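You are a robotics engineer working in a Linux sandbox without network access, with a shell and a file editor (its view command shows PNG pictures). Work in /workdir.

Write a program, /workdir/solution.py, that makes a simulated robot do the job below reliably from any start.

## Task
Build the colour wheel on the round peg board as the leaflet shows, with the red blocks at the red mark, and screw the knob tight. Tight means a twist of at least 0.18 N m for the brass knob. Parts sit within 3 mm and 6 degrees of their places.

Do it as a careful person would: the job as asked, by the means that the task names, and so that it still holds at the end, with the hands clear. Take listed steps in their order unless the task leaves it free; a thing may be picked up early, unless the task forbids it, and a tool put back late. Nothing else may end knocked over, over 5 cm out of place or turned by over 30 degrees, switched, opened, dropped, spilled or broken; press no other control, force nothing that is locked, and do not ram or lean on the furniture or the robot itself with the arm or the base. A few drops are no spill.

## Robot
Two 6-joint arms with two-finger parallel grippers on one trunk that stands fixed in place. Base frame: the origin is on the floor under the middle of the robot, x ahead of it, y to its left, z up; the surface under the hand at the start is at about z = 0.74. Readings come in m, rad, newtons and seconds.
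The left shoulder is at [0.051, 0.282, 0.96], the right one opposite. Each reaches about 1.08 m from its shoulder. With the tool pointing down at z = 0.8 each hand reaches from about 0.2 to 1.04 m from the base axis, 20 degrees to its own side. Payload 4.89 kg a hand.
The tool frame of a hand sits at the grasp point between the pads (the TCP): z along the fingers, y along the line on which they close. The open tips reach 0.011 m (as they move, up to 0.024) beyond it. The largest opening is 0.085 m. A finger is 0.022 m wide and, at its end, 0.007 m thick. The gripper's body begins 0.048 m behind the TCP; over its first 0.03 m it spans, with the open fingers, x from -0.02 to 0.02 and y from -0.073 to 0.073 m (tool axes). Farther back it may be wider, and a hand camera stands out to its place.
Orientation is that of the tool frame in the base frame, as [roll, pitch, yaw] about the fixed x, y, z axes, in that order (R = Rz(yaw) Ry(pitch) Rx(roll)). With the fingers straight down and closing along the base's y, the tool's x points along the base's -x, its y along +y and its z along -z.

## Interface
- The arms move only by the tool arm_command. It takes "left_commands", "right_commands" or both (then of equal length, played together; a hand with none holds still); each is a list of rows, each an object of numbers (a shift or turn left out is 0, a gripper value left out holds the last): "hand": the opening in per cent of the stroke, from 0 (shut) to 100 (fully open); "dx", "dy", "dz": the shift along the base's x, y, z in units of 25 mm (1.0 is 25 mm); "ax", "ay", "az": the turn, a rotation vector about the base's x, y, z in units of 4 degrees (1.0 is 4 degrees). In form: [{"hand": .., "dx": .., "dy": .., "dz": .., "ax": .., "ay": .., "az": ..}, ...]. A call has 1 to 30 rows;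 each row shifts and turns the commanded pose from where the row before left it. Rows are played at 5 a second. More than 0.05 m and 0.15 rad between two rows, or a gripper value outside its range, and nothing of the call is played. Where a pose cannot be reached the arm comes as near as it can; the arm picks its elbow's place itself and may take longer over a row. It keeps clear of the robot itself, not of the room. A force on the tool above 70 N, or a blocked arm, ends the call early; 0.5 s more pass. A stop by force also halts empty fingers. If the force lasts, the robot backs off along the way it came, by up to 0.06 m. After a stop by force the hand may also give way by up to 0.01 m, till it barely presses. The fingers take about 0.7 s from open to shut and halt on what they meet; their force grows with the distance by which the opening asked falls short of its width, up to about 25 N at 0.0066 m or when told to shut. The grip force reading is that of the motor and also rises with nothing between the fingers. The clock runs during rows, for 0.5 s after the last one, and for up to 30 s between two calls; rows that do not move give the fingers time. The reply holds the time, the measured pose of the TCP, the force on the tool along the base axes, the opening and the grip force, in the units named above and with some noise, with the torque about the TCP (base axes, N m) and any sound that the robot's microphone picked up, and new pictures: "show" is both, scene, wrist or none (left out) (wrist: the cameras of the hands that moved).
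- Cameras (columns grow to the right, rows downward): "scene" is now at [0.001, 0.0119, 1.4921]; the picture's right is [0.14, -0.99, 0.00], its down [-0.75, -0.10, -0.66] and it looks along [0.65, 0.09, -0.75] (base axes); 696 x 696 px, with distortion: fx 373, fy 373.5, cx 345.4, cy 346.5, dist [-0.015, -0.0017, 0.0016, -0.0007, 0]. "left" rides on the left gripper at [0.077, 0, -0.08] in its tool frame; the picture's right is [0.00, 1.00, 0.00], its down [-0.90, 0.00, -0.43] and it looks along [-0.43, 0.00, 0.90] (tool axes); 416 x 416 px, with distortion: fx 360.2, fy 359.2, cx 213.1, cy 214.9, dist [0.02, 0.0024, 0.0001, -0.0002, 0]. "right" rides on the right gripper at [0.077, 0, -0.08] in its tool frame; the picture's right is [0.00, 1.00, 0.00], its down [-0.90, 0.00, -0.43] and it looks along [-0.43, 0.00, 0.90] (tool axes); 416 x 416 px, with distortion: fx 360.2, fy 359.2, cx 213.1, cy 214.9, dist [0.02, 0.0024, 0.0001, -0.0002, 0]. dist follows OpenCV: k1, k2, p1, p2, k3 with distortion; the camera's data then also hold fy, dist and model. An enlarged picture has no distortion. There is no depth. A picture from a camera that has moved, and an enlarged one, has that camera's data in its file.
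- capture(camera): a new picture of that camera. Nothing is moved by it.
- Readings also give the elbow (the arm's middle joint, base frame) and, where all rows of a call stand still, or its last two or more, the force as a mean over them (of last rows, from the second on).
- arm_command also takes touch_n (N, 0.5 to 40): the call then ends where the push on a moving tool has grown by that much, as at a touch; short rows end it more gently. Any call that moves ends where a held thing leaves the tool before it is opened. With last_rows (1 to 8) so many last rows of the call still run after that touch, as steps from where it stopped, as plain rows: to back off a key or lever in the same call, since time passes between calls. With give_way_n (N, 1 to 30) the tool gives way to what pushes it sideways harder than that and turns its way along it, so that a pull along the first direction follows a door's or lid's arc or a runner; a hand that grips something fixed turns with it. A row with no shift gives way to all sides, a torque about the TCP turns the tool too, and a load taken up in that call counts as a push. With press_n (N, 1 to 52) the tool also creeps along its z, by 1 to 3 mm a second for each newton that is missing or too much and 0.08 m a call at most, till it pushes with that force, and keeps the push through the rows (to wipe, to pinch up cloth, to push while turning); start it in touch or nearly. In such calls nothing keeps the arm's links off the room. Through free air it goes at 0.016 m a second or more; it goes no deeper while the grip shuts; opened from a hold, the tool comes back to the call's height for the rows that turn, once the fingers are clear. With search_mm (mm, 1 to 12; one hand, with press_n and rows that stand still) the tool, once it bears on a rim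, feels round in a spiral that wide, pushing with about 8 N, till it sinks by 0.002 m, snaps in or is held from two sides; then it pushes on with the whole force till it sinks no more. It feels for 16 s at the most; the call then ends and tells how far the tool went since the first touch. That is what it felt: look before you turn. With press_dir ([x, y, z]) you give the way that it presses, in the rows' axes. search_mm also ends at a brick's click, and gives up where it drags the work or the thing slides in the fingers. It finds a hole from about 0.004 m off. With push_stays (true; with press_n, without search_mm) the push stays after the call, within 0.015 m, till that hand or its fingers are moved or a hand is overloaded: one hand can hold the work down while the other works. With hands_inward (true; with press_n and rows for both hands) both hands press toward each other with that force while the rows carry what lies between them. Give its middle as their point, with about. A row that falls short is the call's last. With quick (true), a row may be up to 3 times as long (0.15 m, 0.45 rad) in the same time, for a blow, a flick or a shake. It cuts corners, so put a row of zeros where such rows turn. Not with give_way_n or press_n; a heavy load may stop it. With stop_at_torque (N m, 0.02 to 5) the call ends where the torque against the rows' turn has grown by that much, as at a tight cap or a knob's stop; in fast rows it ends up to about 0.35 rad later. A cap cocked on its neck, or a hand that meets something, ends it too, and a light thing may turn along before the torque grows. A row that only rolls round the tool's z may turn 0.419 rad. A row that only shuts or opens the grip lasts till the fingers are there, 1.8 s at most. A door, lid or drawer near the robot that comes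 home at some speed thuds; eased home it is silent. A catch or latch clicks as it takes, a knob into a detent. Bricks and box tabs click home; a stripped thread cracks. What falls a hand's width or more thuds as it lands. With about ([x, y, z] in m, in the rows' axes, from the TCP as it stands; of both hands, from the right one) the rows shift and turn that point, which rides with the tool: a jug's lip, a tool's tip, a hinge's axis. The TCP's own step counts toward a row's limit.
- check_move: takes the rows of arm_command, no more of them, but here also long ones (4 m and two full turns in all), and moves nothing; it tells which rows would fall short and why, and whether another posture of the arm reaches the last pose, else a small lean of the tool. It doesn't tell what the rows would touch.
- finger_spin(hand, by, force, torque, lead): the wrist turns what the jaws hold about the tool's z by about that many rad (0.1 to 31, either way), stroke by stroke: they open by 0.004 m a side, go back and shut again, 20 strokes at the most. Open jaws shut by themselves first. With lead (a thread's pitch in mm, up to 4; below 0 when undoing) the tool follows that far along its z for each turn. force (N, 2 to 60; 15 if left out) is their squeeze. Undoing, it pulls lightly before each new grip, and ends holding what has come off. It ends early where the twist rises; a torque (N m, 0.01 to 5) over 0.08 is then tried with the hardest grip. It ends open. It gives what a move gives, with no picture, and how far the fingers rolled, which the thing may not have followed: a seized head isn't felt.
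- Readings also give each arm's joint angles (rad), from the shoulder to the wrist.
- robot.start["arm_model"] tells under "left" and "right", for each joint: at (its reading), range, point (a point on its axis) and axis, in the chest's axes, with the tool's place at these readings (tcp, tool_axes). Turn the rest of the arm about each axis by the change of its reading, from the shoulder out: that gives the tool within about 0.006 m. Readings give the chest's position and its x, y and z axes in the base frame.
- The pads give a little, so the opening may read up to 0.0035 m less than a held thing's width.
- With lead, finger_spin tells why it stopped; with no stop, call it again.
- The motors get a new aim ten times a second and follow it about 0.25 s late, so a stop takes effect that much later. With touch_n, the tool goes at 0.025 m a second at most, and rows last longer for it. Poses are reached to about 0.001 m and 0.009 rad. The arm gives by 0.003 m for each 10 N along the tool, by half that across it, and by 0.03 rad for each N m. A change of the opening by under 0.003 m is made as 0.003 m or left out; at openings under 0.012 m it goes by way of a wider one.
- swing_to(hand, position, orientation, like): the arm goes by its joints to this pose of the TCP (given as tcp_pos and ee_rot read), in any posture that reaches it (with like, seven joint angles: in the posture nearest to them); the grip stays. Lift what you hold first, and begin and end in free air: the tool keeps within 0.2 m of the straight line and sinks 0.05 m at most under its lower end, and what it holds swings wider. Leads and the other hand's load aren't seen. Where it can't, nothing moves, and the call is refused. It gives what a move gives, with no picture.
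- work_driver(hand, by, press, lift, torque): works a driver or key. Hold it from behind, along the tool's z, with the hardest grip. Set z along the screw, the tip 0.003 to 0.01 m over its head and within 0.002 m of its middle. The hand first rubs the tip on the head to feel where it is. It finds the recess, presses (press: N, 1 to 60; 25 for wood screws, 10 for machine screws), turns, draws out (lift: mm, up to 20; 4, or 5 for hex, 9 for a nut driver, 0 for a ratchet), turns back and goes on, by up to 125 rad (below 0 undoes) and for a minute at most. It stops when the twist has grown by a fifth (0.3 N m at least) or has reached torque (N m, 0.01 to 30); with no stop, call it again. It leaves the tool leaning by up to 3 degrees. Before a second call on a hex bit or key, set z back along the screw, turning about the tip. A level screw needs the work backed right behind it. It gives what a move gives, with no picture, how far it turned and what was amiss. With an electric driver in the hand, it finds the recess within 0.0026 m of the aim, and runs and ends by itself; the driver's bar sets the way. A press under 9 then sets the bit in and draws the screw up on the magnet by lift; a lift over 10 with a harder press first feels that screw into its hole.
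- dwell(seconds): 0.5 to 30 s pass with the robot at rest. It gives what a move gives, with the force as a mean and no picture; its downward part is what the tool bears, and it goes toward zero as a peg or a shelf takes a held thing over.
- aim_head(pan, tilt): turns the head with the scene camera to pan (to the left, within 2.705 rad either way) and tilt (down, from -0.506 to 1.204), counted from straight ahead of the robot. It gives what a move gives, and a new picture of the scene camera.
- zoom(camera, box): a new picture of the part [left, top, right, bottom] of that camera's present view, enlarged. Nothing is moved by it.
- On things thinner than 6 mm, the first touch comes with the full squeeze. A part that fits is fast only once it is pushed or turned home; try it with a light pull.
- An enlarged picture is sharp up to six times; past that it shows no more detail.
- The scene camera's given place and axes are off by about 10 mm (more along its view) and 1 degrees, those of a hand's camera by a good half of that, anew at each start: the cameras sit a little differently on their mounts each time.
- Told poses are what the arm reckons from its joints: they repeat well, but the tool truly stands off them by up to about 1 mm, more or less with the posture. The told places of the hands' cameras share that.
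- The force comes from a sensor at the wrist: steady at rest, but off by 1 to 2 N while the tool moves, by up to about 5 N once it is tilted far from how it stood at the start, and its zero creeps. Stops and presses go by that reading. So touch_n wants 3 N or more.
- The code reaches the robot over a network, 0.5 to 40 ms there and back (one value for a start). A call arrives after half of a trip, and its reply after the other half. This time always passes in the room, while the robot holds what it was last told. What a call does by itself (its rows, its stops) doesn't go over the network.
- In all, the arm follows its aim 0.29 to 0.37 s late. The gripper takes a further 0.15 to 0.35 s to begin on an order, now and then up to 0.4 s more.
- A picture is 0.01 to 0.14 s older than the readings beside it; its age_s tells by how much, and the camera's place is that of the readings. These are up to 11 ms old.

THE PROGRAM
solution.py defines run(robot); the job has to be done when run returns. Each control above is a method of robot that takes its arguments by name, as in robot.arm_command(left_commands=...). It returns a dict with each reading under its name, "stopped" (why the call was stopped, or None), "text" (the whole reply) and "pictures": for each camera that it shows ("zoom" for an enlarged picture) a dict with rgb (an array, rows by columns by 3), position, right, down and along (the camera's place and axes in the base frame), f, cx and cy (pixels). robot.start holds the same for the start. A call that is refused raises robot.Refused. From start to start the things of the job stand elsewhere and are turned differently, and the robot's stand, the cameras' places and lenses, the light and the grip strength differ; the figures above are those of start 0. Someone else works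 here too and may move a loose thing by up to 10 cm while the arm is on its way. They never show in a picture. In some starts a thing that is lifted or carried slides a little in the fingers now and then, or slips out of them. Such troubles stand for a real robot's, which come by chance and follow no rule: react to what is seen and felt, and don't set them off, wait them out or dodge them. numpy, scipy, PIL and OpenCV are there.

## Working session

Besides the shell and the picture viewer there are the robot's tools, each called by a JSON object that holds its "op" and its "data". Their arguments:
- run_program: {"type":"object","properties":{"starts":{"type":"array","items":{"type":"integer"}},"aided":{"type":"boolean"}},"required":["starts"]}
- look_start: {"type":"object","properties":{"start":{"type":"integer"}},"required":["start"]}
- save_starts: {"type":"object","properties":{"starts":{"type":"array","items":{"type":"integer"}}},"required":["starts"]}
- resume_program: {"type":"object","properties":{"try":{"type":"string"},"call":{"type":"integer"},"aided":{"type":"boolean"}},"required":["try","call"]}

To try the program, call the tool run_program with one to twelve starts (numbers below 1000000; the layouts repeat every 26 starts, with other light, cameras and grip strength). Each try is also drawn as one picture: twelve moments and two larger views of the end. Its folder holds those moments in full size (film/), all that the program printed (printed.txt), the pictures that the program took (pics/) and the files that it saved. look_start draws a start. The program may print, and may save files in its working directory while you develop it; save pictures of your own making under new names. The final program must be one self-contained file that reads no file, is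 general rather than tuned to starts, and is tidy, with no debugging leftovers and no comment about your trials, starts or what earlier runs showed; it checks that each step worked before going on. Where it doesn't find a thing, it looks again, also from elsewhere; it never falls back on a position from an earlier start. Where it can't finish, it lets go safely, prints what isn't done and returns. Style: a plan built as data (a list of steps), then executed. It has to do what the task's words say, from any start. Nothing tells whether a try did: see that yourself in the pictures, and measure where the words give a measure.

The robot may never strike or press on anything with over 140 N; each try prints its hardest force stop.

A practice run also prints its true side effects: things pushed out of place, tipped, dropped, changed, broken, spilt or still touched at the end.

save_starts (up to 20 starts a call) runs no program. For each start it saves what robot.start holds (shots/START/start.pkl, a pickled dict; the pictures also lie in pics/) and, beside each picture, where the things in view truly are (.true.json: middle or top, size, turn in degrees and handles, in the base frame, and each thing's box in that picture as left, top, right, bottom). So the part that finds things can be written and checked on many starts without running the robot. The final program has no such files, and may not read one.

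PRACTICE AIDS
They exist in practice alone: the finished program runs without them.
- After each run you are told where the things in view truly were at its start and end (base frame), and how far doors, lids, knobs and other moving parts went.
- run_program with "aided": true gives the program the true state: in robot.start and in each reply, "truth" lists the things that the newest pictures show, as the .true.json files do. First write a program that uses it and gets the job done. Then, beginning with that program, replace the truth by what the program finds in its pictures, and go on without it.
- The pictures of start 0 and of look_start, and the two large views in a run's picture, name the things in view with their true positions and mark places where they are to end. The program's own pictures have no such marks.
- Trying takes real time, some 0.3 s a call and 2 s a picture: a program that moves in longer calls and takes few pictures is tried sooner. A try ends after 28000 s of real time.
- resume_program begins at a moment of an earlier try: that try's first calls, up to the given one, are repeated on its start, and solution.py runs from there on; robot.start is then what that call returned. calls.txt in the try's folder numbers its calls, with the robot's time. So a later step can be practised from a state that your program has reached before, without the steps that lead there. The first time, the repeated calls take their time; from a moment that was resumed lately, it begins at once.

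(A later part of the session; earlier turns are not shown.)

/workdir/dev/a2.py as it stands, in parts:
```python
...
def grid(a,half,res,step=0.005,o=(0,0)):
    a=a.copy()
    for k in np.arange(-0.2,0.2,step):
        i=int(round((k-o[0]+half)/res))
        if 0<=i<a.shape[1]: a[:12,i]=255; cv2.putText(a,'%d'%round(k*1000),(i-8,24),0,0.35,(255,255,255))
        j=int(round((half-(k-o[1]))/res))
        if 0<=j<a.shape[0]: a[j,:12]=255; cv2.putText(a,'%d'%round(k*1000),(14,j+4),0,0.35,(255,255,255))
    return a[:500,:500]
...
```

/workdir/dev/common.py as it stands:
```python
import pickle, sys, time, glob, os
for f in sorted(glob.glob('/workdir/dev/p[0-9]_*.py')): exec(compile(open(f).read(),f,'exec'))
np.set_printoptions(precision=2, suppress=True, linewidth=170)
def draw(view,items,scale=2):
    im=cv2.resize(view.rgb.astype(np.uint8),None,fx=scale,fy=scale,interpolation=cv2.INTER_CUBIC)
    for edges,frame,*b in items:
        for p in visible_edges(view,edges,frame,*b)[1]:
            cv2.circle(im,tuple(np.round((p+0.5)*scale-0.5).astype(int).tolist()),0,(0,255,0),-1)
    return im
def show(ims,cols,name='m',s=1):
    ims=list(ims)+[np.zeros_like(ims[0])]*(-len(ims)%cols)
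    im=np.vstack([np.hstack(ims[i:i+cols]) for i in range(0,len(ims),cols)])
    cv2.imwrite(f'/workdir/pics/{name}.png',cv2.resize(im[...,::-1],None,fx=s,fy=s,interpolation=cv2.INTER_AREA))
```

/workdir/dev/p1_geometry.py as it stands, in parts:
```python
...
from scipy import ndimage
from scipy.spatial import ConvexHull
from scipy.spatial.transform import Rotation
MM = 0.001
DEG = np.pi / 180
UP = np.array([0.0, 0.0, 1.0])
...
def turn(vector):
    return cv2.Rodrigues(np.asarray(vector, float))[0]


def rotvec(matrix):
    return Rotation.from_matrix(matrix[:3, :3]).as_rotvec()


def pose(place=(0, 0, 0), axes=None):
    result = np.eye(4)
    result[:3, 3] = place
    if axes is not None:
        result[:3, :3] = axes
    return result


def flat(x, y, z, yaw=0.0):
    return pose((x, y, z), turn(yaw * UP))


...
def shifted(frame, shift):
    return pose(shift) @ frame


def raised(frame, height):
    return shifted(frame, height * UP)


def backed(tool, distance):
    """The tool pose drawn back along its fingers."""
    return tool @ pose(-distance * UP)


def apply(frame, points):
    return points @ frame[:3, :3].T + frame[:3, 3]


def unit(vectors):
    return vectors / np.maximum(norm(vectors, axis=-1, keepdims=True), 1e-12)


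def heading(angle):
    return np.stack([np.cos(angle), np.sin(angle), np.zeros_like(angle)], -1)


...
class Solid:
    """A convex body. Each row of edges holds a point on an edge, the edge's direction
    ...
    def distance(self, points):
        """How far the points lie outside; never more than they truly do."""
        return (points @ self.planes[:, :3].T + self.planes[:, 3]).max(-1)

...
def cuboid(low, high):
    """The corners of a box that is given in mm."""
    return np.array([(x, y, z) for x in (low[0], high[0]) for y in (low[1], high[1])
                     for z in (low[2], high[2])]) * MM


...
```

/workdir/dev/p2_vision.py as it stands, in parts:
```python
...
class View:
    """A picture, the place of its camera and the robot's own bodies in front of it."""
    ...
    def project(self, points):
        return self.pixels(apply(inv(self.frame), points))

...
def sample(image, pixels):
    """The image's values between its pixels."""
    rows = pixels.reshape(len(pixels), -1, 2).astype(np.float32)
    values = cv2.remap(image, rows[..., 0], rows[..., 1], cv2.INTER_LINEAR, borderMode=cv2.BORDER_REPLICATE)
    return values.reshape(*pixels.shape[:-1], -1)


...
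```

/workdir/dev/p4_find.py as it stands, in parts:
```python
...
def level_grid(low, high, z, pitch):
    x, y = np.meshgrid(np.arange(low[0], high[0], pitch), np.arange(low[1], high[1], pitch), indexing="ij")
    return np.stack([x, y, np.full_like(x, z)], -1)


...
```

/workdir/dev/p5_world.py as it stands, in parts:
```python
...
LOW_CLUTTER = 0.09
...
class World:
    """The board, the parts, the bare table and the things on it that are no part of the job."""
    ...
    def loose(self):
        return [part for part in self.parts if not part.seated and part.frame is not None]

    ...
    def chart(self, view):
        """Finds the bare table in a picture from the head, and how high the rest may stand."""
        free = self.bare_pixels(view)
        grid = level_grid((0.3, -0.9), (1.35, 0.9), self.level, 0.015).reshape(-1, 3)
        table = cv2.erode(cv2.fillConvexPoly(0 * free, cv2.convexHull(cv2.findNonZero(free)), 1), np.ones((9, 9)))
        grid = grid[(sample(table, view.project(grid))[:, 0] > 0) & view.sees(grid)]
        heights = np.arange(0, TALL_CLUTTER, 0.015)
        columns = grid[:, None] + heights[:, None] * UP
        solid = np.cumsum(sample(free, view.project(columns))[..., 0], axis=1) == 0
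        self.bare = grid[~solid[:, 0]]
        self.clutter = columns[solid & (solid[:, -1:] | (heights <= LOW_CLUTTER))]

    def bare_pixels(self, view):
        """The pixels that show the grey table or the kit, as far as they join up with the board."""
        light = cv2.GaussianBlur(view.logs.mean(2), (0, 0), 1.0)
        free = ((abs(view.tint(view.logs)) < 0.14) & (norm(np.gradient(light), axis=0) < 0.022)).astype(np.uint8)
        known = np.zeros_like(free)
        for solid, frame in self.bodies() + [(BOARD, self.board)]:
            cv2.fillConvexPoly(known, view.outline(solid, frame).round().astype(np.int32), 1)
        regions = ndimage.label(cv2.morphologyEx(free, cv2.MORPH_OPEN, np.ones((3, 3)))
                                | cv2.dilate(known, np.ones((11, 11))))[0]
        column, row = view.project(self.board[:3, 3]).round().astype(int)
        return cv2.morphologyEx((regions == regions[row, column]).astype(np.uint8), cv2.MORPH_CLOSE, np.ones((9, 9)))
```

View /workdir/pics/m.png

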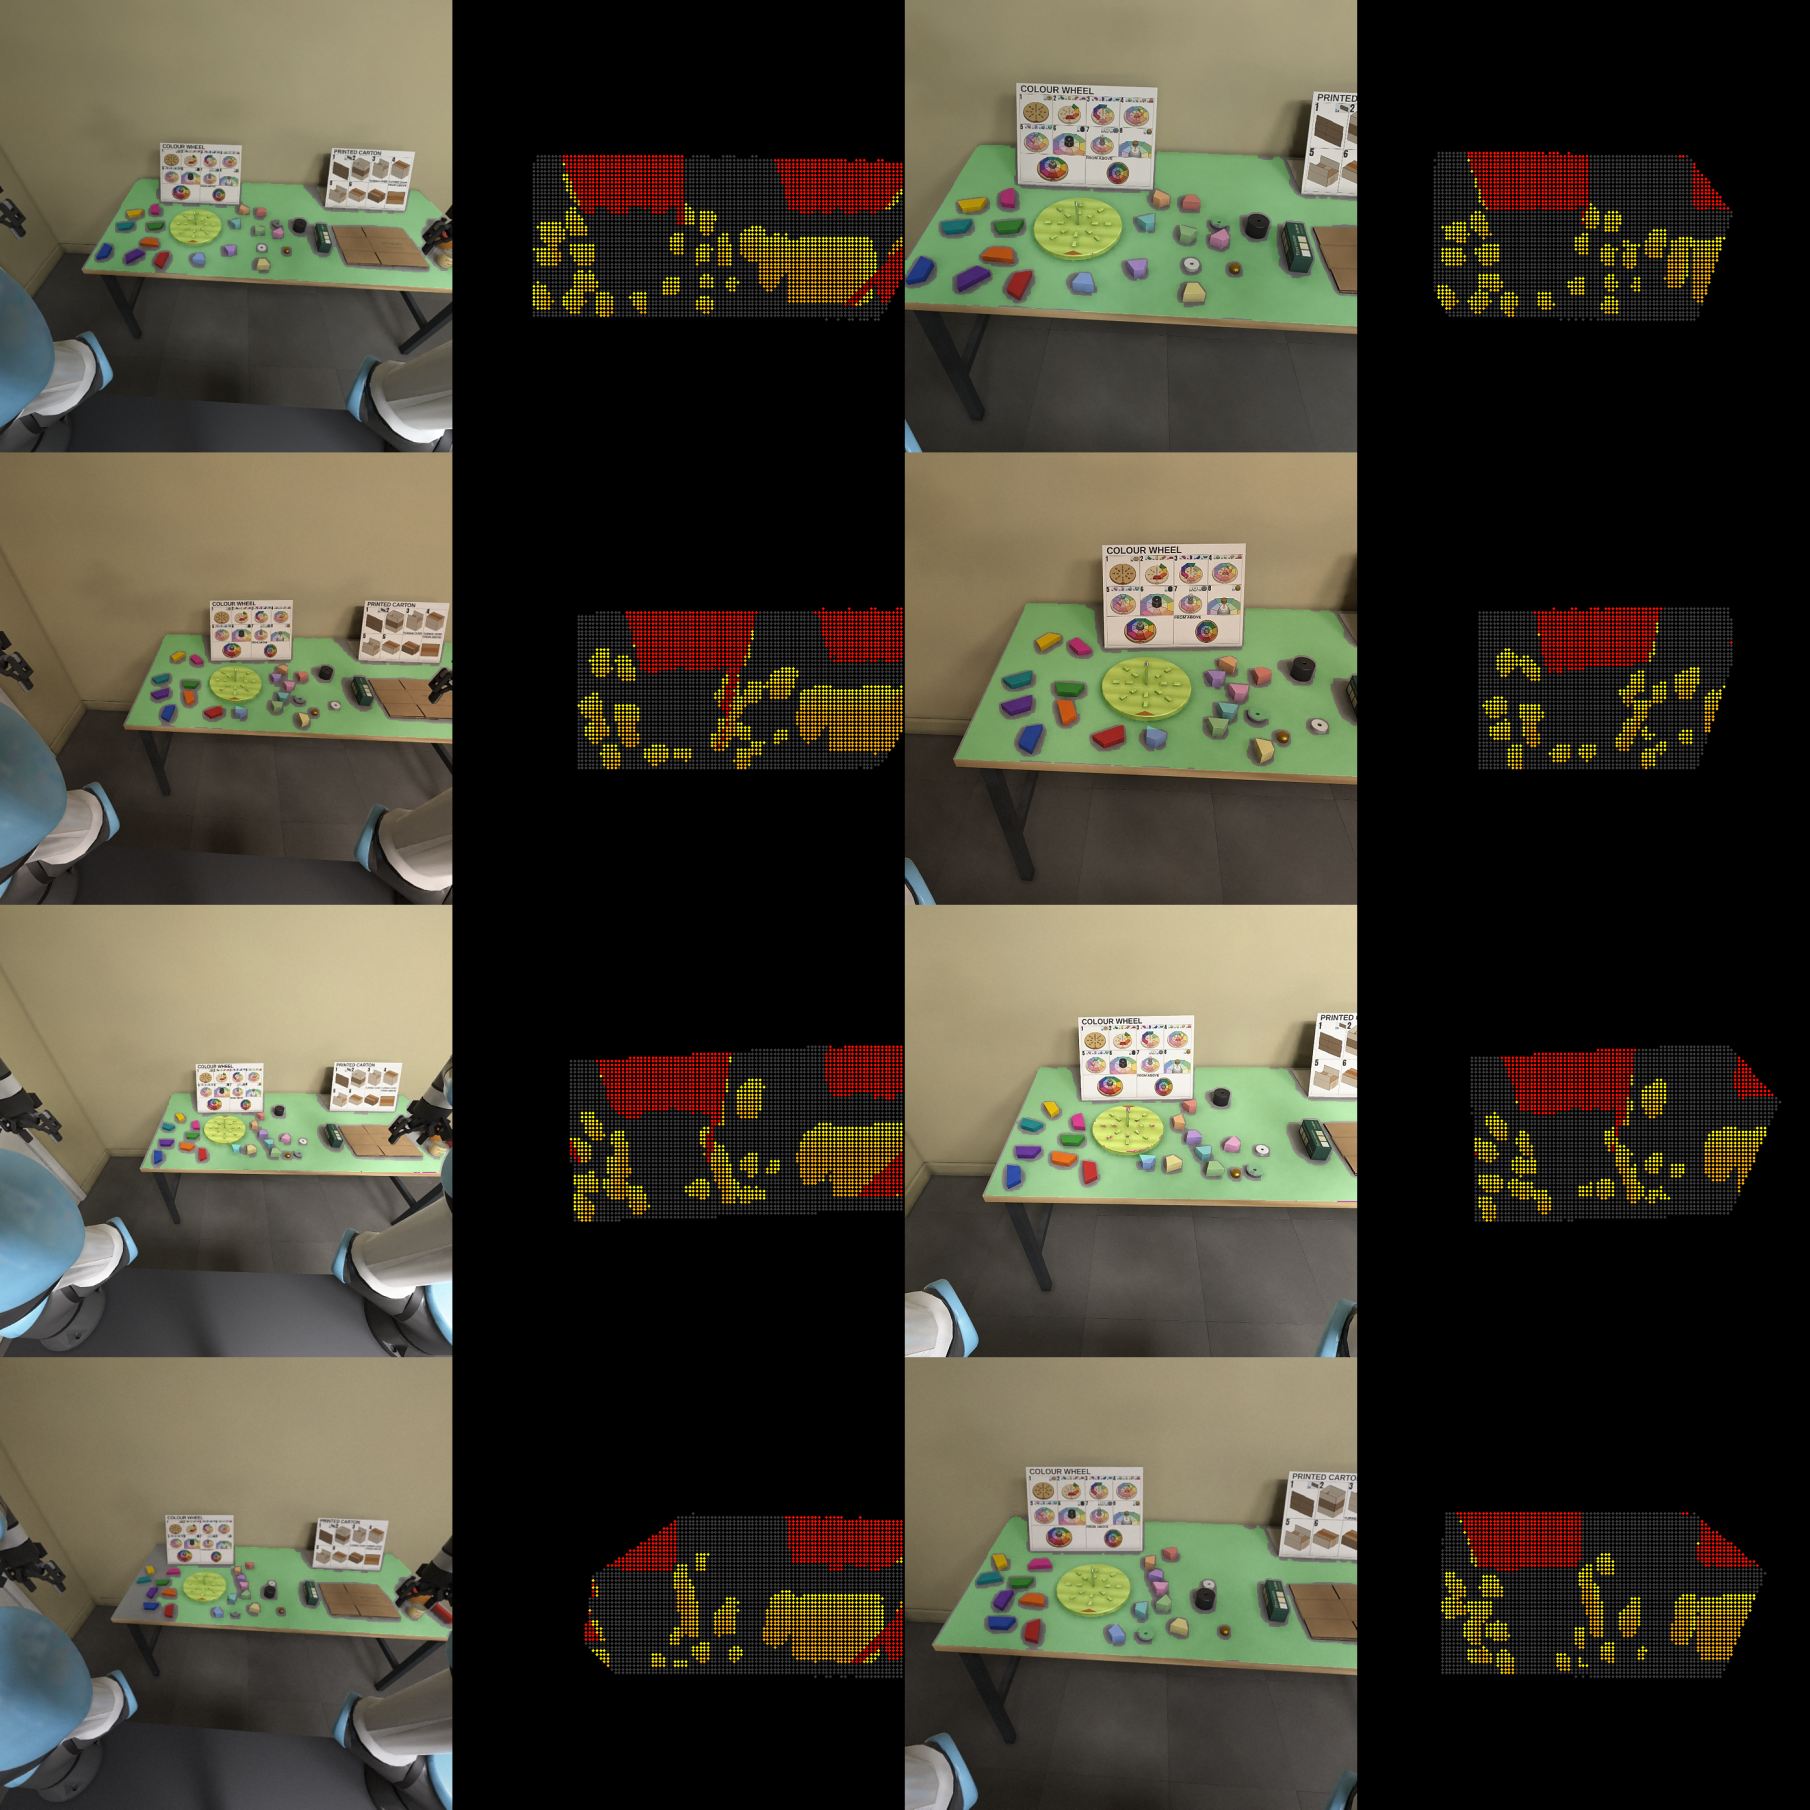

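```bash
cd /workdir/dev; python3 - <<'E'
s=open('p5_world.py').read()
old=s[s.index("        solid = np.cumsum(sample(free"):s.index("    def bare_pixels")]
new='''        low, tall = (np.cumsum(sample(mask, view.project(columns))[..., 0], axis=1) == 0
                     for mask in (free, cv2.morphologyEx(free, cv2.MORPH_CLOSE, np.ones((71, 71)))))
        self.bare = grid[~low[:, 0]]
        self.clutter = columns[tall[:, -1:] | (low & (heights <= LOW_CLUTTER))]

'''
s=s.replace(old,new)
open('p5_world.py','w').write(s)
E
cat > p6_hand.py <<'E'


# ---------------------------------------------------------------- arms and hands

STROKE = 85 * MM
ARM_LENGTH = 0.817
WRIST_LINK = 0.1
WRIST_OFFSET = 0.134
WRIST_RADIUS = 0.065
HAND_LENGTH = 0.242
ROLL_LIMIT = 2.9
FINGER = (Solid(np.vstack([cuboid((-11, 0, -6), (11, 7, 0)), cuboid((-11, 0, -38), (11, 13, -6)),
                           cuboid((-14, 0, -70), (14, 31, -46))])),
          Solid(cuboid((-20, -12, -80), (20, 14, -42))))


class Mishap(Exception):
    """A step did not go as planned, and is to be begun again."""


def fingertip(gap):
    """How far the fingers reach beyond the TCP at this opening."""
    return np.sqrt(0.0575 ** 2 - (gap / 2 - 0.0057) ** 2) - 0.033


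def hand_boxes(gap):
    """The half of the hand on the tool's +y side, as pairs of low and high corners."""
    y, z = gap / 2 / MM, fingertip(gap) / MM
    return MM * np.array([((-11, y, z - 6), (11, y + 7, z)),
                          ((-11, y, z - 38), (11, y + 13, z - 5)),
                          ((-14, y, z - 46), (14, y + 20, z - 38)),
                          ((-14, y, z - 75), (14, y + 31, z - 46)),
                          ((-20, 0, -100), (20, 0.3 * y + 60, -48)),
                          ((-57, 0, -250), (42, 42, -80)),
                          ((40, 0, -117), (100, 16, -82))])


class Arm:
    """The build of one arm, with its elbow up and the middle link of its wrist pointing outward."""

    def __init__(self, side, start):
        self.side = side
        self.outward = 1 if side == "left" else -1
        chest = pose(start["chest position"], np.transpose(start["chest axes"]))
        self.shoulder = apply(chest, np.array(start["arm_model"][side]["point"][0]))

    def wrist(self, place, along):
        """The places of the wrist's three joints, and the direction of its middle link."""
        offset = -self.outward * WRIST_OFFSET
        last = place - HAND_LENGTH * along
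        x, y, _ = np.moveaxis(last - self.shoulder, -1, 0)
        across = heading(np.arctan2(y, x) - np.arcsin(offset / np.hypot(x, y)) + np.pi / 2)
        link = unit(np.cross(along, across))
        middle = last - WRIST_LINK * link
        return np.stack([middle - offset * across, middle, last]), link

    def roll(self, tools):
        link = self.wrist(tools[..., :3, 3], tools[..., :3, 2])[1]
        return np.arctan2((link * tools[..., :3, 1]).sum(-1), -(link * tools[..., :3, 0]).sum(-1))

    def slack(self, tools):
        """How much farther than to these poses the arm could stretch."""
        return ARM_LENGTH - norm(self.wrist(tools[..., :3, 3], tools[..., :3, 2])[0][0] - self.shoulder, axis=-1)

    def spare(self, tools):
        """As slack, but below zero where the last joint would pass its stop."""
        return np.where(abs(self.roll(tools)) < ROLL_LIMIT, self.slack(tools), -1.0)

    def within_reach(self, tools):
        """The poses, drawn toward the shoulder as far as need be."""
        tools = tools.copy()
        for _ in range(4):
            short = np.maximum(3 * MM - self.slack(tools), 0)
            tools[..., :2, 3] += short[..., None] * unit(self.shoulder[:2] - tools[..., :2, 3])
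        return tools

    def line(self, a, b, pitch):
        """Poses on the straight way from a to b, without a; the last joint never passes its stop."""
        rolls = self.roll(a), self.roll(b)
        swing = np.hypot(rolls[1] - rolls[0], norm(b[:3, 2] - a[:3, 2]))
        count = int(np.ceil(max(norm(b[:3, 3] - a[:3, 3]), 0.3 * swing, MM) / pitch))
        shares = np.arange(1, count + 1)[:, None] / count
        place, along = (a[:3, k] + shares * (b[:3, k] - a[:3, k]) for k in (3, 2))
        along = unit(along)
        link = self.wrist(place, along)[1]
        roll = rolls[0] + shares * (rolls[1] - rolls[0])
        x = -link * np.cos(roll) - np.cross(along, link) * np.sin(roll)
        tools = np.tile(np.eye(4), (count, 1, 1))
        tools[:, :3] = np.stack([x, np.cross(along, x), along, place], -1)
        return self.within_reach(tools)

    def clearance(self, tools, gap, cloud, level, load=None):
        """How near hand, wrist and load (a solid and its pose in the tool) come to the cloud or the table."""
        boxes = hand_boxes(gap)
        middles, halves = boxes.mean(1), (boxes[:, 1] - boxes[:, 0]) / 2
        least = 0.04
        for tool in tools:
            joints = self.wrist(tool[:3, 3], tool[:3, 2])[0]
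            high = cloud[cloud[:, 2] > joints[:, 2].min() - WRIST_RADIUS - least]
            if len(high):
                least = min(least, cdist(joints, high).min() - WRIST_RADIUS)
            lowest = middles @ (tool[2, 0], -abs(tool[2, 1]), tool[2, 2]) - halves @ abs(tool[2, :3]) + tool[2, 3]
            least = min(least, lowest.min() - level, joints[:, 2].min() - WRIST_RADIUS - level)
            near = (cloud - tool[:3, 3]) @ tool[:3, :3]
            near = near[(abs(near[:, 0] - 0.02) < 0.11) & (abs(near[:, 1]) < 0.1) & (near[:, 2] < 0.1)]
            if not len(near):
                continue
            if load:
                least = min(least, load[0].distance(apply(inv(load[1]), near)).min())
            near[:, 1] = abs(near[:, 1])
            out = abs(near[:, None] - middles) - halves
            least = min(least, (norm(np.maximum(out, 0), axis=-1) + np.minimum(out.max(-1), 0)).min())
        return least


class Hand(Arm):
    """One arm of the robot with its gripper and its camera."""

    def __init__(self, side, robot, readings):
        super().__init__(side, robot.start)
        self.robot = robot
        self.readings = readings
        self.aim = self.tool
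        self.mount = np.eye(4)
        self.white = 0j
        self.lens = inv(self.tool) @ View(robot.start["pictures"][side], self.mount).told
        self.home = pose((0.42, self.outward * 0.58, 1.1), pointing_down(np.pi / 2))
        self.part = None
        self.hold = None

    @property
    def tool(self):
        angles = self.readings[f"{self.side}_ee_rot"]
        return pose(self.readings[f"{self.side}_tcp_pos"], Rotation.from_euler("xyz", angles).as_matrix())

    @property
    def gap(self):
        return self.readings[f"{self.side}_finger_gap"]

    @property
    def load(self):
        return self.part and (self.part.kind.solid, self.hold)

    def call(self, control, **arguments):
        try:
            reply = getattr(self.robot, control)(**arguments)
        except self.robot.Refused as refusal:
            raise Mishap(f"{control} was refused: {refusal}") from refusal
        self.readings.update(reply)
        return reply

    def follow(self, tools, gap=None, **options):
        """Plays a row for each pose, and tells why the arm stopped early, if it did."""
        rows = []
        for a, b in zip([self.aim, *tools], tools):
            steps = (*(b[:3, 3] - a[:3, 3]) / (25 * MM), *rotvec(b @ inv(a)) / (4 * DEG))
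            rows.append({key: round(float(step), 5) for key, step in zip(("dx", "dy", "dz", "ax", "ay", "az"), steps)})
        if gap is not None:
            rows[0]["hand"] = float(min(100 * gap / STROKE, 100))
        stopped = None
        for first in range(0, len(rows), 30):
            stopped = self.call("arm_command", **{f"{self.side}_commands": rows[first:first + 30]}, **options)["stopped"]
            if stopped:
                break
        astray = norm(self.tool[:3, 3] - tools[-1][:3, 3]) > 2 * MM
        self.aim = self.tool if stopped or astray else tools[-1]
        return stopped

    def glide(self, *corners, gap=None):
        """Goes briskly through free air, coming to rest at each corner."""
        legs = [self.line(a, b, 0.07) for a, b in zip([self.aim, *corners], corners)]
        stopped = self.follow([tool for leg in legs for tool in (*leg, leg[-1])], gap, quick=True)
        if stopped:
            raise Mishap(stopped)

    def feel(self, *corners, force=7.0, pitch=4 * MM):
        """Goes slowly along the corners, and tells why it stopped early, if it did."""
        legs = [self.line(a, b, pitch) for a, b in zip([self.aim, *corners], corners)]
        return self.follow(np.concatenate(legs), touch_n=force)

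    def set_gap(self, gap):
        self.follow([self.aim], gap)

    def look(self):
        tool, tip = self.tool, fingertip(self.gap)
        screens = [(solid, tool @ flat(0, 0, tip, side) @ pose((0, self.gap / 2, 0)))
                   for solid in FINGER for side in (0, np.pi)]
        return View(self.call("capture", camera=self.side)["pictures"][self.side], self.mount, screens, self.white)


def pointing_down(yaw, lean=0.0):
    """The tool's axes for closing along the heading yaw; a lean above zero lifts the camera."""
    return turn((yaw - np.pi / 2) * UP) @ np.diag([-1.0, 1.0, -1.0]) @ turn((0, lean, 0))
E
sed -i 's/^from scipy.spatial import ConvexHull/from scipy.spatial import ConvexHull\nfrom scipy.spatial.distance import cdist/' p1_geometry.py
cat > p7_plan.py <<'E'


# ---------------------------------------------------------------- choosing grips and ways

LEANS = np.array([0, 15, -15, 25, -25, 35, -35, 45, -45]) * DEG
OPEN_TO_TAKE = 11 * MM
OPEN_TO_LEAVE = 6 * MM
APPROACH = 30 * MM
LIFT = 20 * MM
SPARE = 6 * MM


@dataclass(eq=False)
class Grip:
    tool: np.ndarray    # in the part's frame
    width: float
    cost: float = 0.0


@dataclass
class Move:
    hand: Hand
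    grip: Grip
    target: np.ndarray


def pinch(middle, yaw, lean, gap, floor, top):
    """The tool pose whose pads bear about the middle, between the heights floor and top."""
    axes = pointing_down(yaw, lean)
    pad = (np.mgrid[-11:12, 0:1, -36:1].reshape(3, -1).T * MM + fingertip(gap) * UP) @ axes.T
    lift = floor - pad[:, 2].min()
    bearing = pad[pad[:, 2] + lift < top]
    return pose((*(middle - (bearing.min(0) + bearing.max(0)) / 2)[:2], lift), axes)


def grips_of(kind, leans=LEANS, askew=False):
    """Grips on two opposite faces; askew adds those on a block's end and the corner across from it."""
    if kind.is_round:
        yaws = np.arange(0, 360, 15)
    else:
        yaws = np.array([0, 180, 67.5, 247.5, 112.5, 292.5][:6 if askew else 2])
    grips = []
    for yaw in yaws * DEG:
        axis, corners = heading(yaw), kind.solid.corners
        spans = corners @ axis
        middle = (spans.min() + spans.max()) / 2 * axis
        on_corner = not kind.is_round and abs(axis[1]) > 0.1
        if on_corner:
            corner = corners[np.argmax(spans * np.sign(axis[0]) + 0.01 * corners[:, 0])]
            middle += corner - (corner @ axis) * axis
        for lean in leans:
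            tool = pinch(middle, yaw, lean, np.ptp(spans), kind.floor, kind.height)
            grips.append(Grip(tool, np.ptp(spans), (lean / 0.5) ** 2 - min(lean, 0) + 3 * on_corner))
    return grips


def spun(frame, kind):
    """The pose; for a round part, all its turns about its axis."""
    return frame @ np.array([flat(0, 0, 0, yaw * DEG) for yaw in range(0, 360, 15 if kind.is_round else 360)])


def rise_of(part):
    """From how high over its seat a part is lowered."""
    return (POST_HEIGHT - part.seat[2, 3] if part.kind.is_round else part.kind.height) + 6 * MM


def reach_cost(hand, tools, rise):
    """Grows as the arm nears its full stretch; infinite where it cannot work at the pose."""
    spare = np.minimum(hand.spare(raised(tools, rise)), hand.spare(backed(tools, APPROACH)))
    return np.where(spare > SPARE, np.maximum(1 - spare / 0.04, 0) * 2, np.inf)


def seat_grips(kind):
    """Beside the post the hand has to lean, and over the knob it has to stand upright."""
    return grips_of(kind, {PALE: LEANS[5:], KNOB: LEANS[:1]}.get(kind, LEANS))


class Planner:
    """Plans one part's moves while everything else stays where it is."""

    def __init__(self, world, hands, part):
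        self.world, self.hands, self.part = world, hands, part
        self.cloud = world.cloud(but=part)
        self.known = {}

    def crowding(self, hand, tool, gap):
        """Grows as the open hand nears other things on its way in or out; infinite where it would touch."""
        key = (hand.side, tool.round(4).tobytes(), gap)
        if key not in self.known:
            tools = [backed(tool, distance) for distance in (0, 0.01, APPROACH)]
            room = hand.clearance(tools, min(gap, STROKE), self.cloud, self.world.level)
            self.known[key] = np.inf if room < 0.8 * MM else 3 * max(1 - room / (6 * MM), 0) ** 2
        return self.known[key]

    def best(self, start, targets, grips, rise, costs=0.0, hands=None, accept=None):
        """The cheapest move from the start, or from the hand if there is none, to one of the targets."""
        hands = hands or self.hands
        holds = np.array([grip.tool for grip in grips])
        puts = targets[:, None] @ holds
        table = []
        for hand in hands:
            picks = hand.tool if start is None else start @ holds
            cost = np.reshape(costs, (-1, 1)) + [grip.cost for grip in grips] + reach_cost(hand, puts, rise)
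            cost += 0.3 * abs(hand.roll(puts) - hand.roll(picks)) + 0.1 * abs(hand.roll(picks) - hand.roll(hand.tool))
            table.append(cost + (0 if start is None else reach_cost(hand, picks, LIFT)) + (hand.side == "right"))
        table = np.array(table)
        choice, least = None, np.inf
        for h, t, g in zip(*np.unravel_index(np.argsort(table, axis=None), table.shape)):
            hand, grip, cost = hands[h], grips[g], table[h, t, g]
            if cost >= least or len(self.known) > 3000:
                break
            if start is not None:
                cost += self.crowding(hand, start @ grip.tool, grip.width + OPEN_TO_TAKE)
            if cost < least:
                cost += self.crowding(hand, puts[t, g], grip.width + OPEN_TO_LEAVE)
            if cost < least and (accept is None or accept(targets[t])):
                choice, least = Move(hand, grip, targets[t]), cost
        return choice

    def to_seat(self, start):
        part = self.part
        return self.best(start, spun(self.world.board @ part.seat, part.kind), seat_grips(part.kind), rise_of(part))

    def spots(self, near, keep_out=None):
        """Poses on the bare table with room for the part, and what it costs to take it there."""
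        bare = self.world.bare[::2]
        taken = self.cloud if keep_out is None else np.vstack([self.cloud, keep_out])
        room = cKDTree(taken[:, :2]).query(bare[:, :2])[0] - self.part.kind.solid.radius
        inland = cKDTree(self.world.bare).query_ball_point(bare, 0.055, return_length=True) > 38
        usable = (room > 12 * MM) & inland & (np.min([norm(bare - hand.shoulder, axis=1) for hand in self.hands], 0) < 0.95)
        costs = 5 * norm(bare - near[:3, 3], axis=1) + 40 * np.maximum(0.03 - room, 0)
        yaws = np.arange(0, 360, 360 if self.part.kind.is_round else 30) * DEG
        frames = np.array([flat(x, y, self.world.level, yaw) for x, y, _ in bare[usable] for yaw in yaws])
        return frames.reshape(-1, 4, 4), np.repeat(costs[usable], len(yaws))

    def to_table(self, keep_out=None, handy=True):
        """A move to a free spot; a handy spot is one from which the part can go straight to its seat."""
        part = self.part
        spots, costs = self.spots(part.frame, keep_out)
        if handy:
            grips = seat_grips(part.kind)
            holds = np.array([grip.tool for grip in grips])
            seats = spun(self.world.board @ part.seat, part.kind)[:, None] @ holds
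            costs += np.min([reach_cost(hand, spots[:, None] @ holds, LIFT) + [grip.cost for grip in grips]
                             + reach_cost(hand, seats, rise_of(part)).min(0) for hand in self.hands], axis=(0, 2))
        else:
            costs += 10 * abs(spots[:, 0, 3] - self.world.board[0, 3] + 0.15)
        order = np.argsort(costs)[:60 if part.kind.is_round else 900]
        targets, costs = spots[order], costs[order]
        if part.kind.is_round:
            targets, costs = np.concatenate([spun(spot, part.kind)[::2] for spot in targets]), np.repeat(costs, 12)
        return self.best(part.frame, targets, grips_of(part.kind, askew=True), LIFT, costs,
                         accept=cache_by_pose(self.to_seat) if handy else None)

    def from_hand(self, hand, targets, rise, costs=0.0):
        """The best of the targets for the part as the hand now holds it."""
        return self.best(None, targets, [Grip(inv(hand.hold), hand.gap)], rise, costs, [hand])


def cache_by_pose(function):
    known = {}

    def cached(frame):
        key = frame.tobytes()
        if key not in known:
            known[key] = function(frame)
        return known[key]
    return cached


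def route(world, hand, goal, gap):
    """The corners of the lowest way to the goal that stays clear of everything."""
    start, cloud = hand.aim, world.cloud()

    def room(tools):
        return hand.clearance(tools, max(gap, hand.gap), cloud, world.level, hand.load)

    wanted = min(0.012, room([start]) - MM, room([goal]) - MM)
    best, most = None, -np.inf
    for height in world.level + np.array([0, 0.1, 0.125, 0.15, 0.18, 0.22, 0.28, 0.36]):
        tops = [hand.within_reach(raised(end, height - end[2, 3])) for end in (start, goal) if height > end[2, 3] + MM]
        corners = [*tops, goal]
        found = room(np.concatenate([hand.line(a, b, 0.012) for a, b in zip([start, *corners], corners)]))
        if found >= wanted:
            return corners
        if found > most:
            best, most = corners, found
    return best


def viewpoint(world, hand, point, distance, roll=None, slant=0.0):
    """A free tool pose whose camera looks at the point, with about this roll and slant; or None."""
    roll = hand.roll(hand.tool) if roll is None else roll
    tilts = [angle * heading(bearing) for angle in (15, 25, 35, 48) for bearing in np.arange(0, 360, 20) * DEG]
    cameras = np.array([pose(point, turn(tilt * DEG) @ pointing_down(yaw)) @ pose(-distance * UP)
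                        for tilt in [np.zeros(3), *tilts] for yaw in np.arange(0, 360, 20) * DEG])
    tools = cameras @ inv(hand.lens)
    costs = (3 * abs(np.arccos(-cameras[:, 2, 2].clip(-1, 1)) - slant) + abs(hand.roll(tools) - roll)
             + 2 * np.arccos(-tools[:, 2, 2].clip(-1, 1)) ** 2 + np.where(hand.spare(tools) > 0.015, 0, np.inf))
    cloud = world.cloud()
    for index in np.argsort(costs)[:min(60, np.isfinite(costs).sum())]:
        if hand.clearance([tools[index]], STROKE, cloud, world.level, hand.load) > 0.02:
            return tools[index]
    return None


def board_shift(world, hands, origin):
    """The cheapest shift of the board that brings all empty seats within reach, and the parts in its way."""
    shifts = level_grid((-0.14, -0.14), (0.141, 0.141), 0, 0.007).reshape(-1, 3)
    costs = norm(shifts, axis=1) + 3 * np.maximum(norm(world.board[:2, 3] + shifts[:, :2] - origin[:2, 3], axis=1) - 0.04, 0)
    moves = np.array([pose(shift) for shift in shifts])[:, None]
    for part in world.parts:
        if not part.seated:
            tools = world.board @ part.seat @ np.array([grip.tool for grip in seat_grips(part.kind)])
            spare = np.max([hand.spare(raised(moves @ tools, rise_of(part))) for hand in hands], axis=(0, 2))
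            costs += np.where(spare > np.where(costs < MM, 1.5, 3) * SPARE, 0, np.inf)
    ends = world.board[:2, 3] + shifts[:, :2]

    def in_the_way(points):
        tree = cKDTree(points[:, :2])
        return np.minimum(tree.query(ends)[0], tree.query((ends + world.board[:2, 3]) / 2)[0]) < BOARD_RADIUS + 6 * MM

    blocked = {part: in_the_way(apply(part.frame, part.kind.solid.skin)) for part in world.loose()}
    costs += np.where(costs < MM, 0, 0.03 * sum(blocked.values()) + (in_the_way(world.clutter) if len(world.clutter) else 0))
    best = np.argmin(costs)
    return shifts[best] if costs[best] < 1 else None, [part for part in blocked if blocked[part][best]]
E
sed -i 's/^from scipy.spatial import ConvexHull/from scipy.spatial import ConvexHull, cKDTree/' p1_geometry.py
cat > b6.py <<'E'
from common import *
import json
class Rb:
    Refused=KeyError
    def __init__(s,i): s.start=pickle.load(open(f'/workdir/shots/{i}/start.pkl','rb'))
def world_of(i):
    th={}
    for c in ('scene','left','right'):
        for t in json.load(open(f'../shots/{i}/pics/000_{c}.true.json'))['things']: th[t['name']]=t
    w=World(); b=th['round peg board']; w.board=flat(*b['centre'][:2],.76,(b['yaw']-90)*DEG)
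    for p in w.parts:
        if p.name in th: p.frame=flat(*th[p.name]['centre'][:2],.74,(th[p.name]['yaw']+90)*DEG)
    y=b['centre'][1]; x=b['centre'][0]
    w.bare=level_grid((.585,-.5),(1.2,y+.44),.74,.015).reshape(-1,3)
    w.clutter=np.array([(x+.19+dx,y+dy,.74+z) for dx in (0,.02,.05) for dy in np.arange(-.2,.2,.015) for z in np.arange(0,.3,.015)])
    return w
for i in map(int,sys.argv[1:]):
    r=Rb(i); rd=dict(r.start); hands=[Hand(s,r,rd) for s in ('left','right')]; w=world_of(i)
    t=time.time(); sh,bl=board_shift(w,hands,w.board); print('start',i,'shift',sh*1e3,[p.name for p in bl] if sh.any() else '','%.1fs'%(time.time()-t))
    w.board=shifted(w.board,sh); out=[]
    for p in w.parts:
        if p.frame is None:
            p.seated=True; continue
        t=time.time(); pl=Planner(w,hands,p); m=pl.to_seat(p.frame); s=p.name[0]+p.name[5:8]+':'
        ln=lambda m:'%s%+.0f'%(m.hand.side[0],np.degrees(np.arctan2(m.grip.tool[2,0],-m.grip.tool[2,2])))
        if m is None:
            m=pl.to_table()
            if m is None: s+='NOHANDY'; m=pl.to_table(handy=False)
            if m is None: out.append(s+'FAIL'); p.seated=True; continue
            s+=ln(m)+('*' if m.grip.cost>=3 and m.grip.width>.04 else '')+'(%.2f,%.2f)>'%tuple(m.target[:2,3]); p.frame=m.target; m=Planner(w,hands,p).to_seat(p.frame)
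        out.append(s+(ln(m) if m else 'NONE')+(' %.1fs'%(time.time()-t) if time.time()-t>1 else '')); p.seated=True
    print('  ',' '.join(out))
E
python3 b6.py 0 1 2 3 4 5 6 7 8 9 10 11
```

```text
start 0 shift [0. 0. 0.] [] 1.9s
   dred:l+15 dora:l+15 dyel:l+15 dgre:l+15 dtea:l+15 dblu:l+15 dpur:l+15 dpin:l-15 pred:r-15*(0.93,-0.12)>r+35 pora:r+35(0.80,-0.02)>l+35 pyel:l-35 pgre:r+35 ptea:l+35 pblu:l+35 ppur:l-35
start 1 shift [0. 0. 0.] [] 1.5s
   dred:l+15 dora:l+15 dyel:l+25(0.95,0.52)>l+0 dgre:l-15 dtea:l+15 dblu:l+15 dpur:l-15 dpin:l-15 pred:r+35 pora:r+35(0.86,-0.08)>l-35 pyel:l-35 pgre:l+35 ptea:l+0(0.78,-0.06)>l+35 pblu:l+35 ppur:l-35
start 2 shift [0. 0. 0.] [] 1.6s
   dred:l+15 dora:l+15 dyel:l-25 dgre:r+35 dtea:l+25 dblu:l+15 dpur:l-15 dpin:l-25*(0.92,0.22)>l-15 pred:r+0(0.90,-0.32)>r+35 pora:r+15(0.89,-0.29)>r+35 pyel:r+35 pgre:r+35 ptea:l+35 pblu:l+35 ppur:r+35
start 3 shift [-28.   0.   0.] [] 1.7s
   dred:l+15 dora:l-15 dyel:l+25 dgre:l+25 dtea:l+35 dblu:l-15 dpur:l-15 dpin:l-15 pred:r+25*(0.93,-0.17)>r+35 pora:r-25*(0.74,-0.14)>l-35 pyel:r+35 pgre:r+35 ptea:l+35 pblu:l+35 ppur:r+0(0.87,-0.08)>l-35
start 4 shift [0. 0. 0.] [] 1.7s
   dred:l+15 dora:l+15 dyel:l-15(0.71,0.28)>l+15 dgre:r+45 dtea:l+45 dblu:l+15 dpur:l-15 dpin:l-15 pred:r+35(0.89,-0.29)>r+35 pora:r+25*(0.93,-0.21)>r+35 pyel:r+35 pgre:r+35 ptea:r+45 pblu:l+35 ppur:r-35
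start 5 shift [0. 0. 0.] [] 1.6s
   dred:l-35 dora:l+15 dyel:l-15 dgre:l+15 dtea:l+15 dblu:l+15 dpur:l+15 dpin:r-45 pred:r+25*(0.81,-0.26)>l+35 pora:r+0(0.89,-0.14)>l+35 pyel:r+35 pgre:r+35 ptea:r+35 pblu:l+35 ppur:l-35
start 6 shift [0. 0. 0.] [] 1.8s
   dred:l+15 dora:l+15 dyel:l-15 dgre:l+0(0.77,0.19)>r-15 dtea:l+0(0.77,0.25)>r+35 dblu:l-15 dpur:l-15 dpin:l+15 pred:r+0(0.92,-0.26)>r+35 pora:r+35 pyel:r+35 pgre:r+35 ptea:r+35 pblu:l+35 ppur:l-35
start 7 shift [0. 0. 0.] [] 1.7s
   dred:l-15 dora:l+15 dyel:l+35*(0.98,0.49)>l-15 dgre:l+15 dtea:l+15 dblu:l+25 dpur:l+25 dpin:l+15 pred:r-35 pora:r+15(0.87,-0.06)>l+35 pyel:l+35 pgre:r+35 ptea:r-35 pblu:r+35 ppur:l+35
start 8 shift [0. 0. 0.] [] 1.6s
   dred:l+15 dora:l+15 dyel:l+0 dgre:l+15 dtea:l+15 dblu:l+15 dpur:l+15 dpin:l+15 pred:r+45*(0.92,-0.14)>l+35 pora:l-35 pyel:l-35 pgre:r+35 ptea:l+0(0.72,0.03)>l+35 pblu:l+35 ppur:r-35
start 9 shift [0. 0. 0.] [] 1.7s
   dred:l+15 dora:l+15 dyel:l-15 dgre:l+15 dtea:l+15 dblu:l+15 dpur:l+15 dpin:l+15 pred:l+35 pora:r-35(0.89,-0.05)>l+35 pyel:l-35 pgre:r+35 ptea:l+35 pblu:l+35 ppur:l-35
start 10 shift [0. 0. 0.] [] 1.9s
   dred:l+15 dora:l+15 dyel:l-15 dgre:l+15 dtea:l+15 dblu:l+15 dpur:l+15 dpin:l+15 pred:NOHANDYFAIL pora:r+35 pyel:l-35 pgre:r+35 ptea:r-35 pblu:l+35 ppur:l-15(0.83,-0.05)>r+35
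start 11 shift [0. 0. 0.] [] 1.6s
   dred:l+15 dora:l+15 dyel:l+0 dgre:l+15 dtea:l-15 dblu:l+15 dpur:l-15 dpin:l-15 pred:r-35 pora:r+15(0.78,-0.15)>l-35 pyel:l-35 pgre:l+35 ptea:l+0(0.75,-0.06)>l+35 pblu:l+35 ppur:r-35
```

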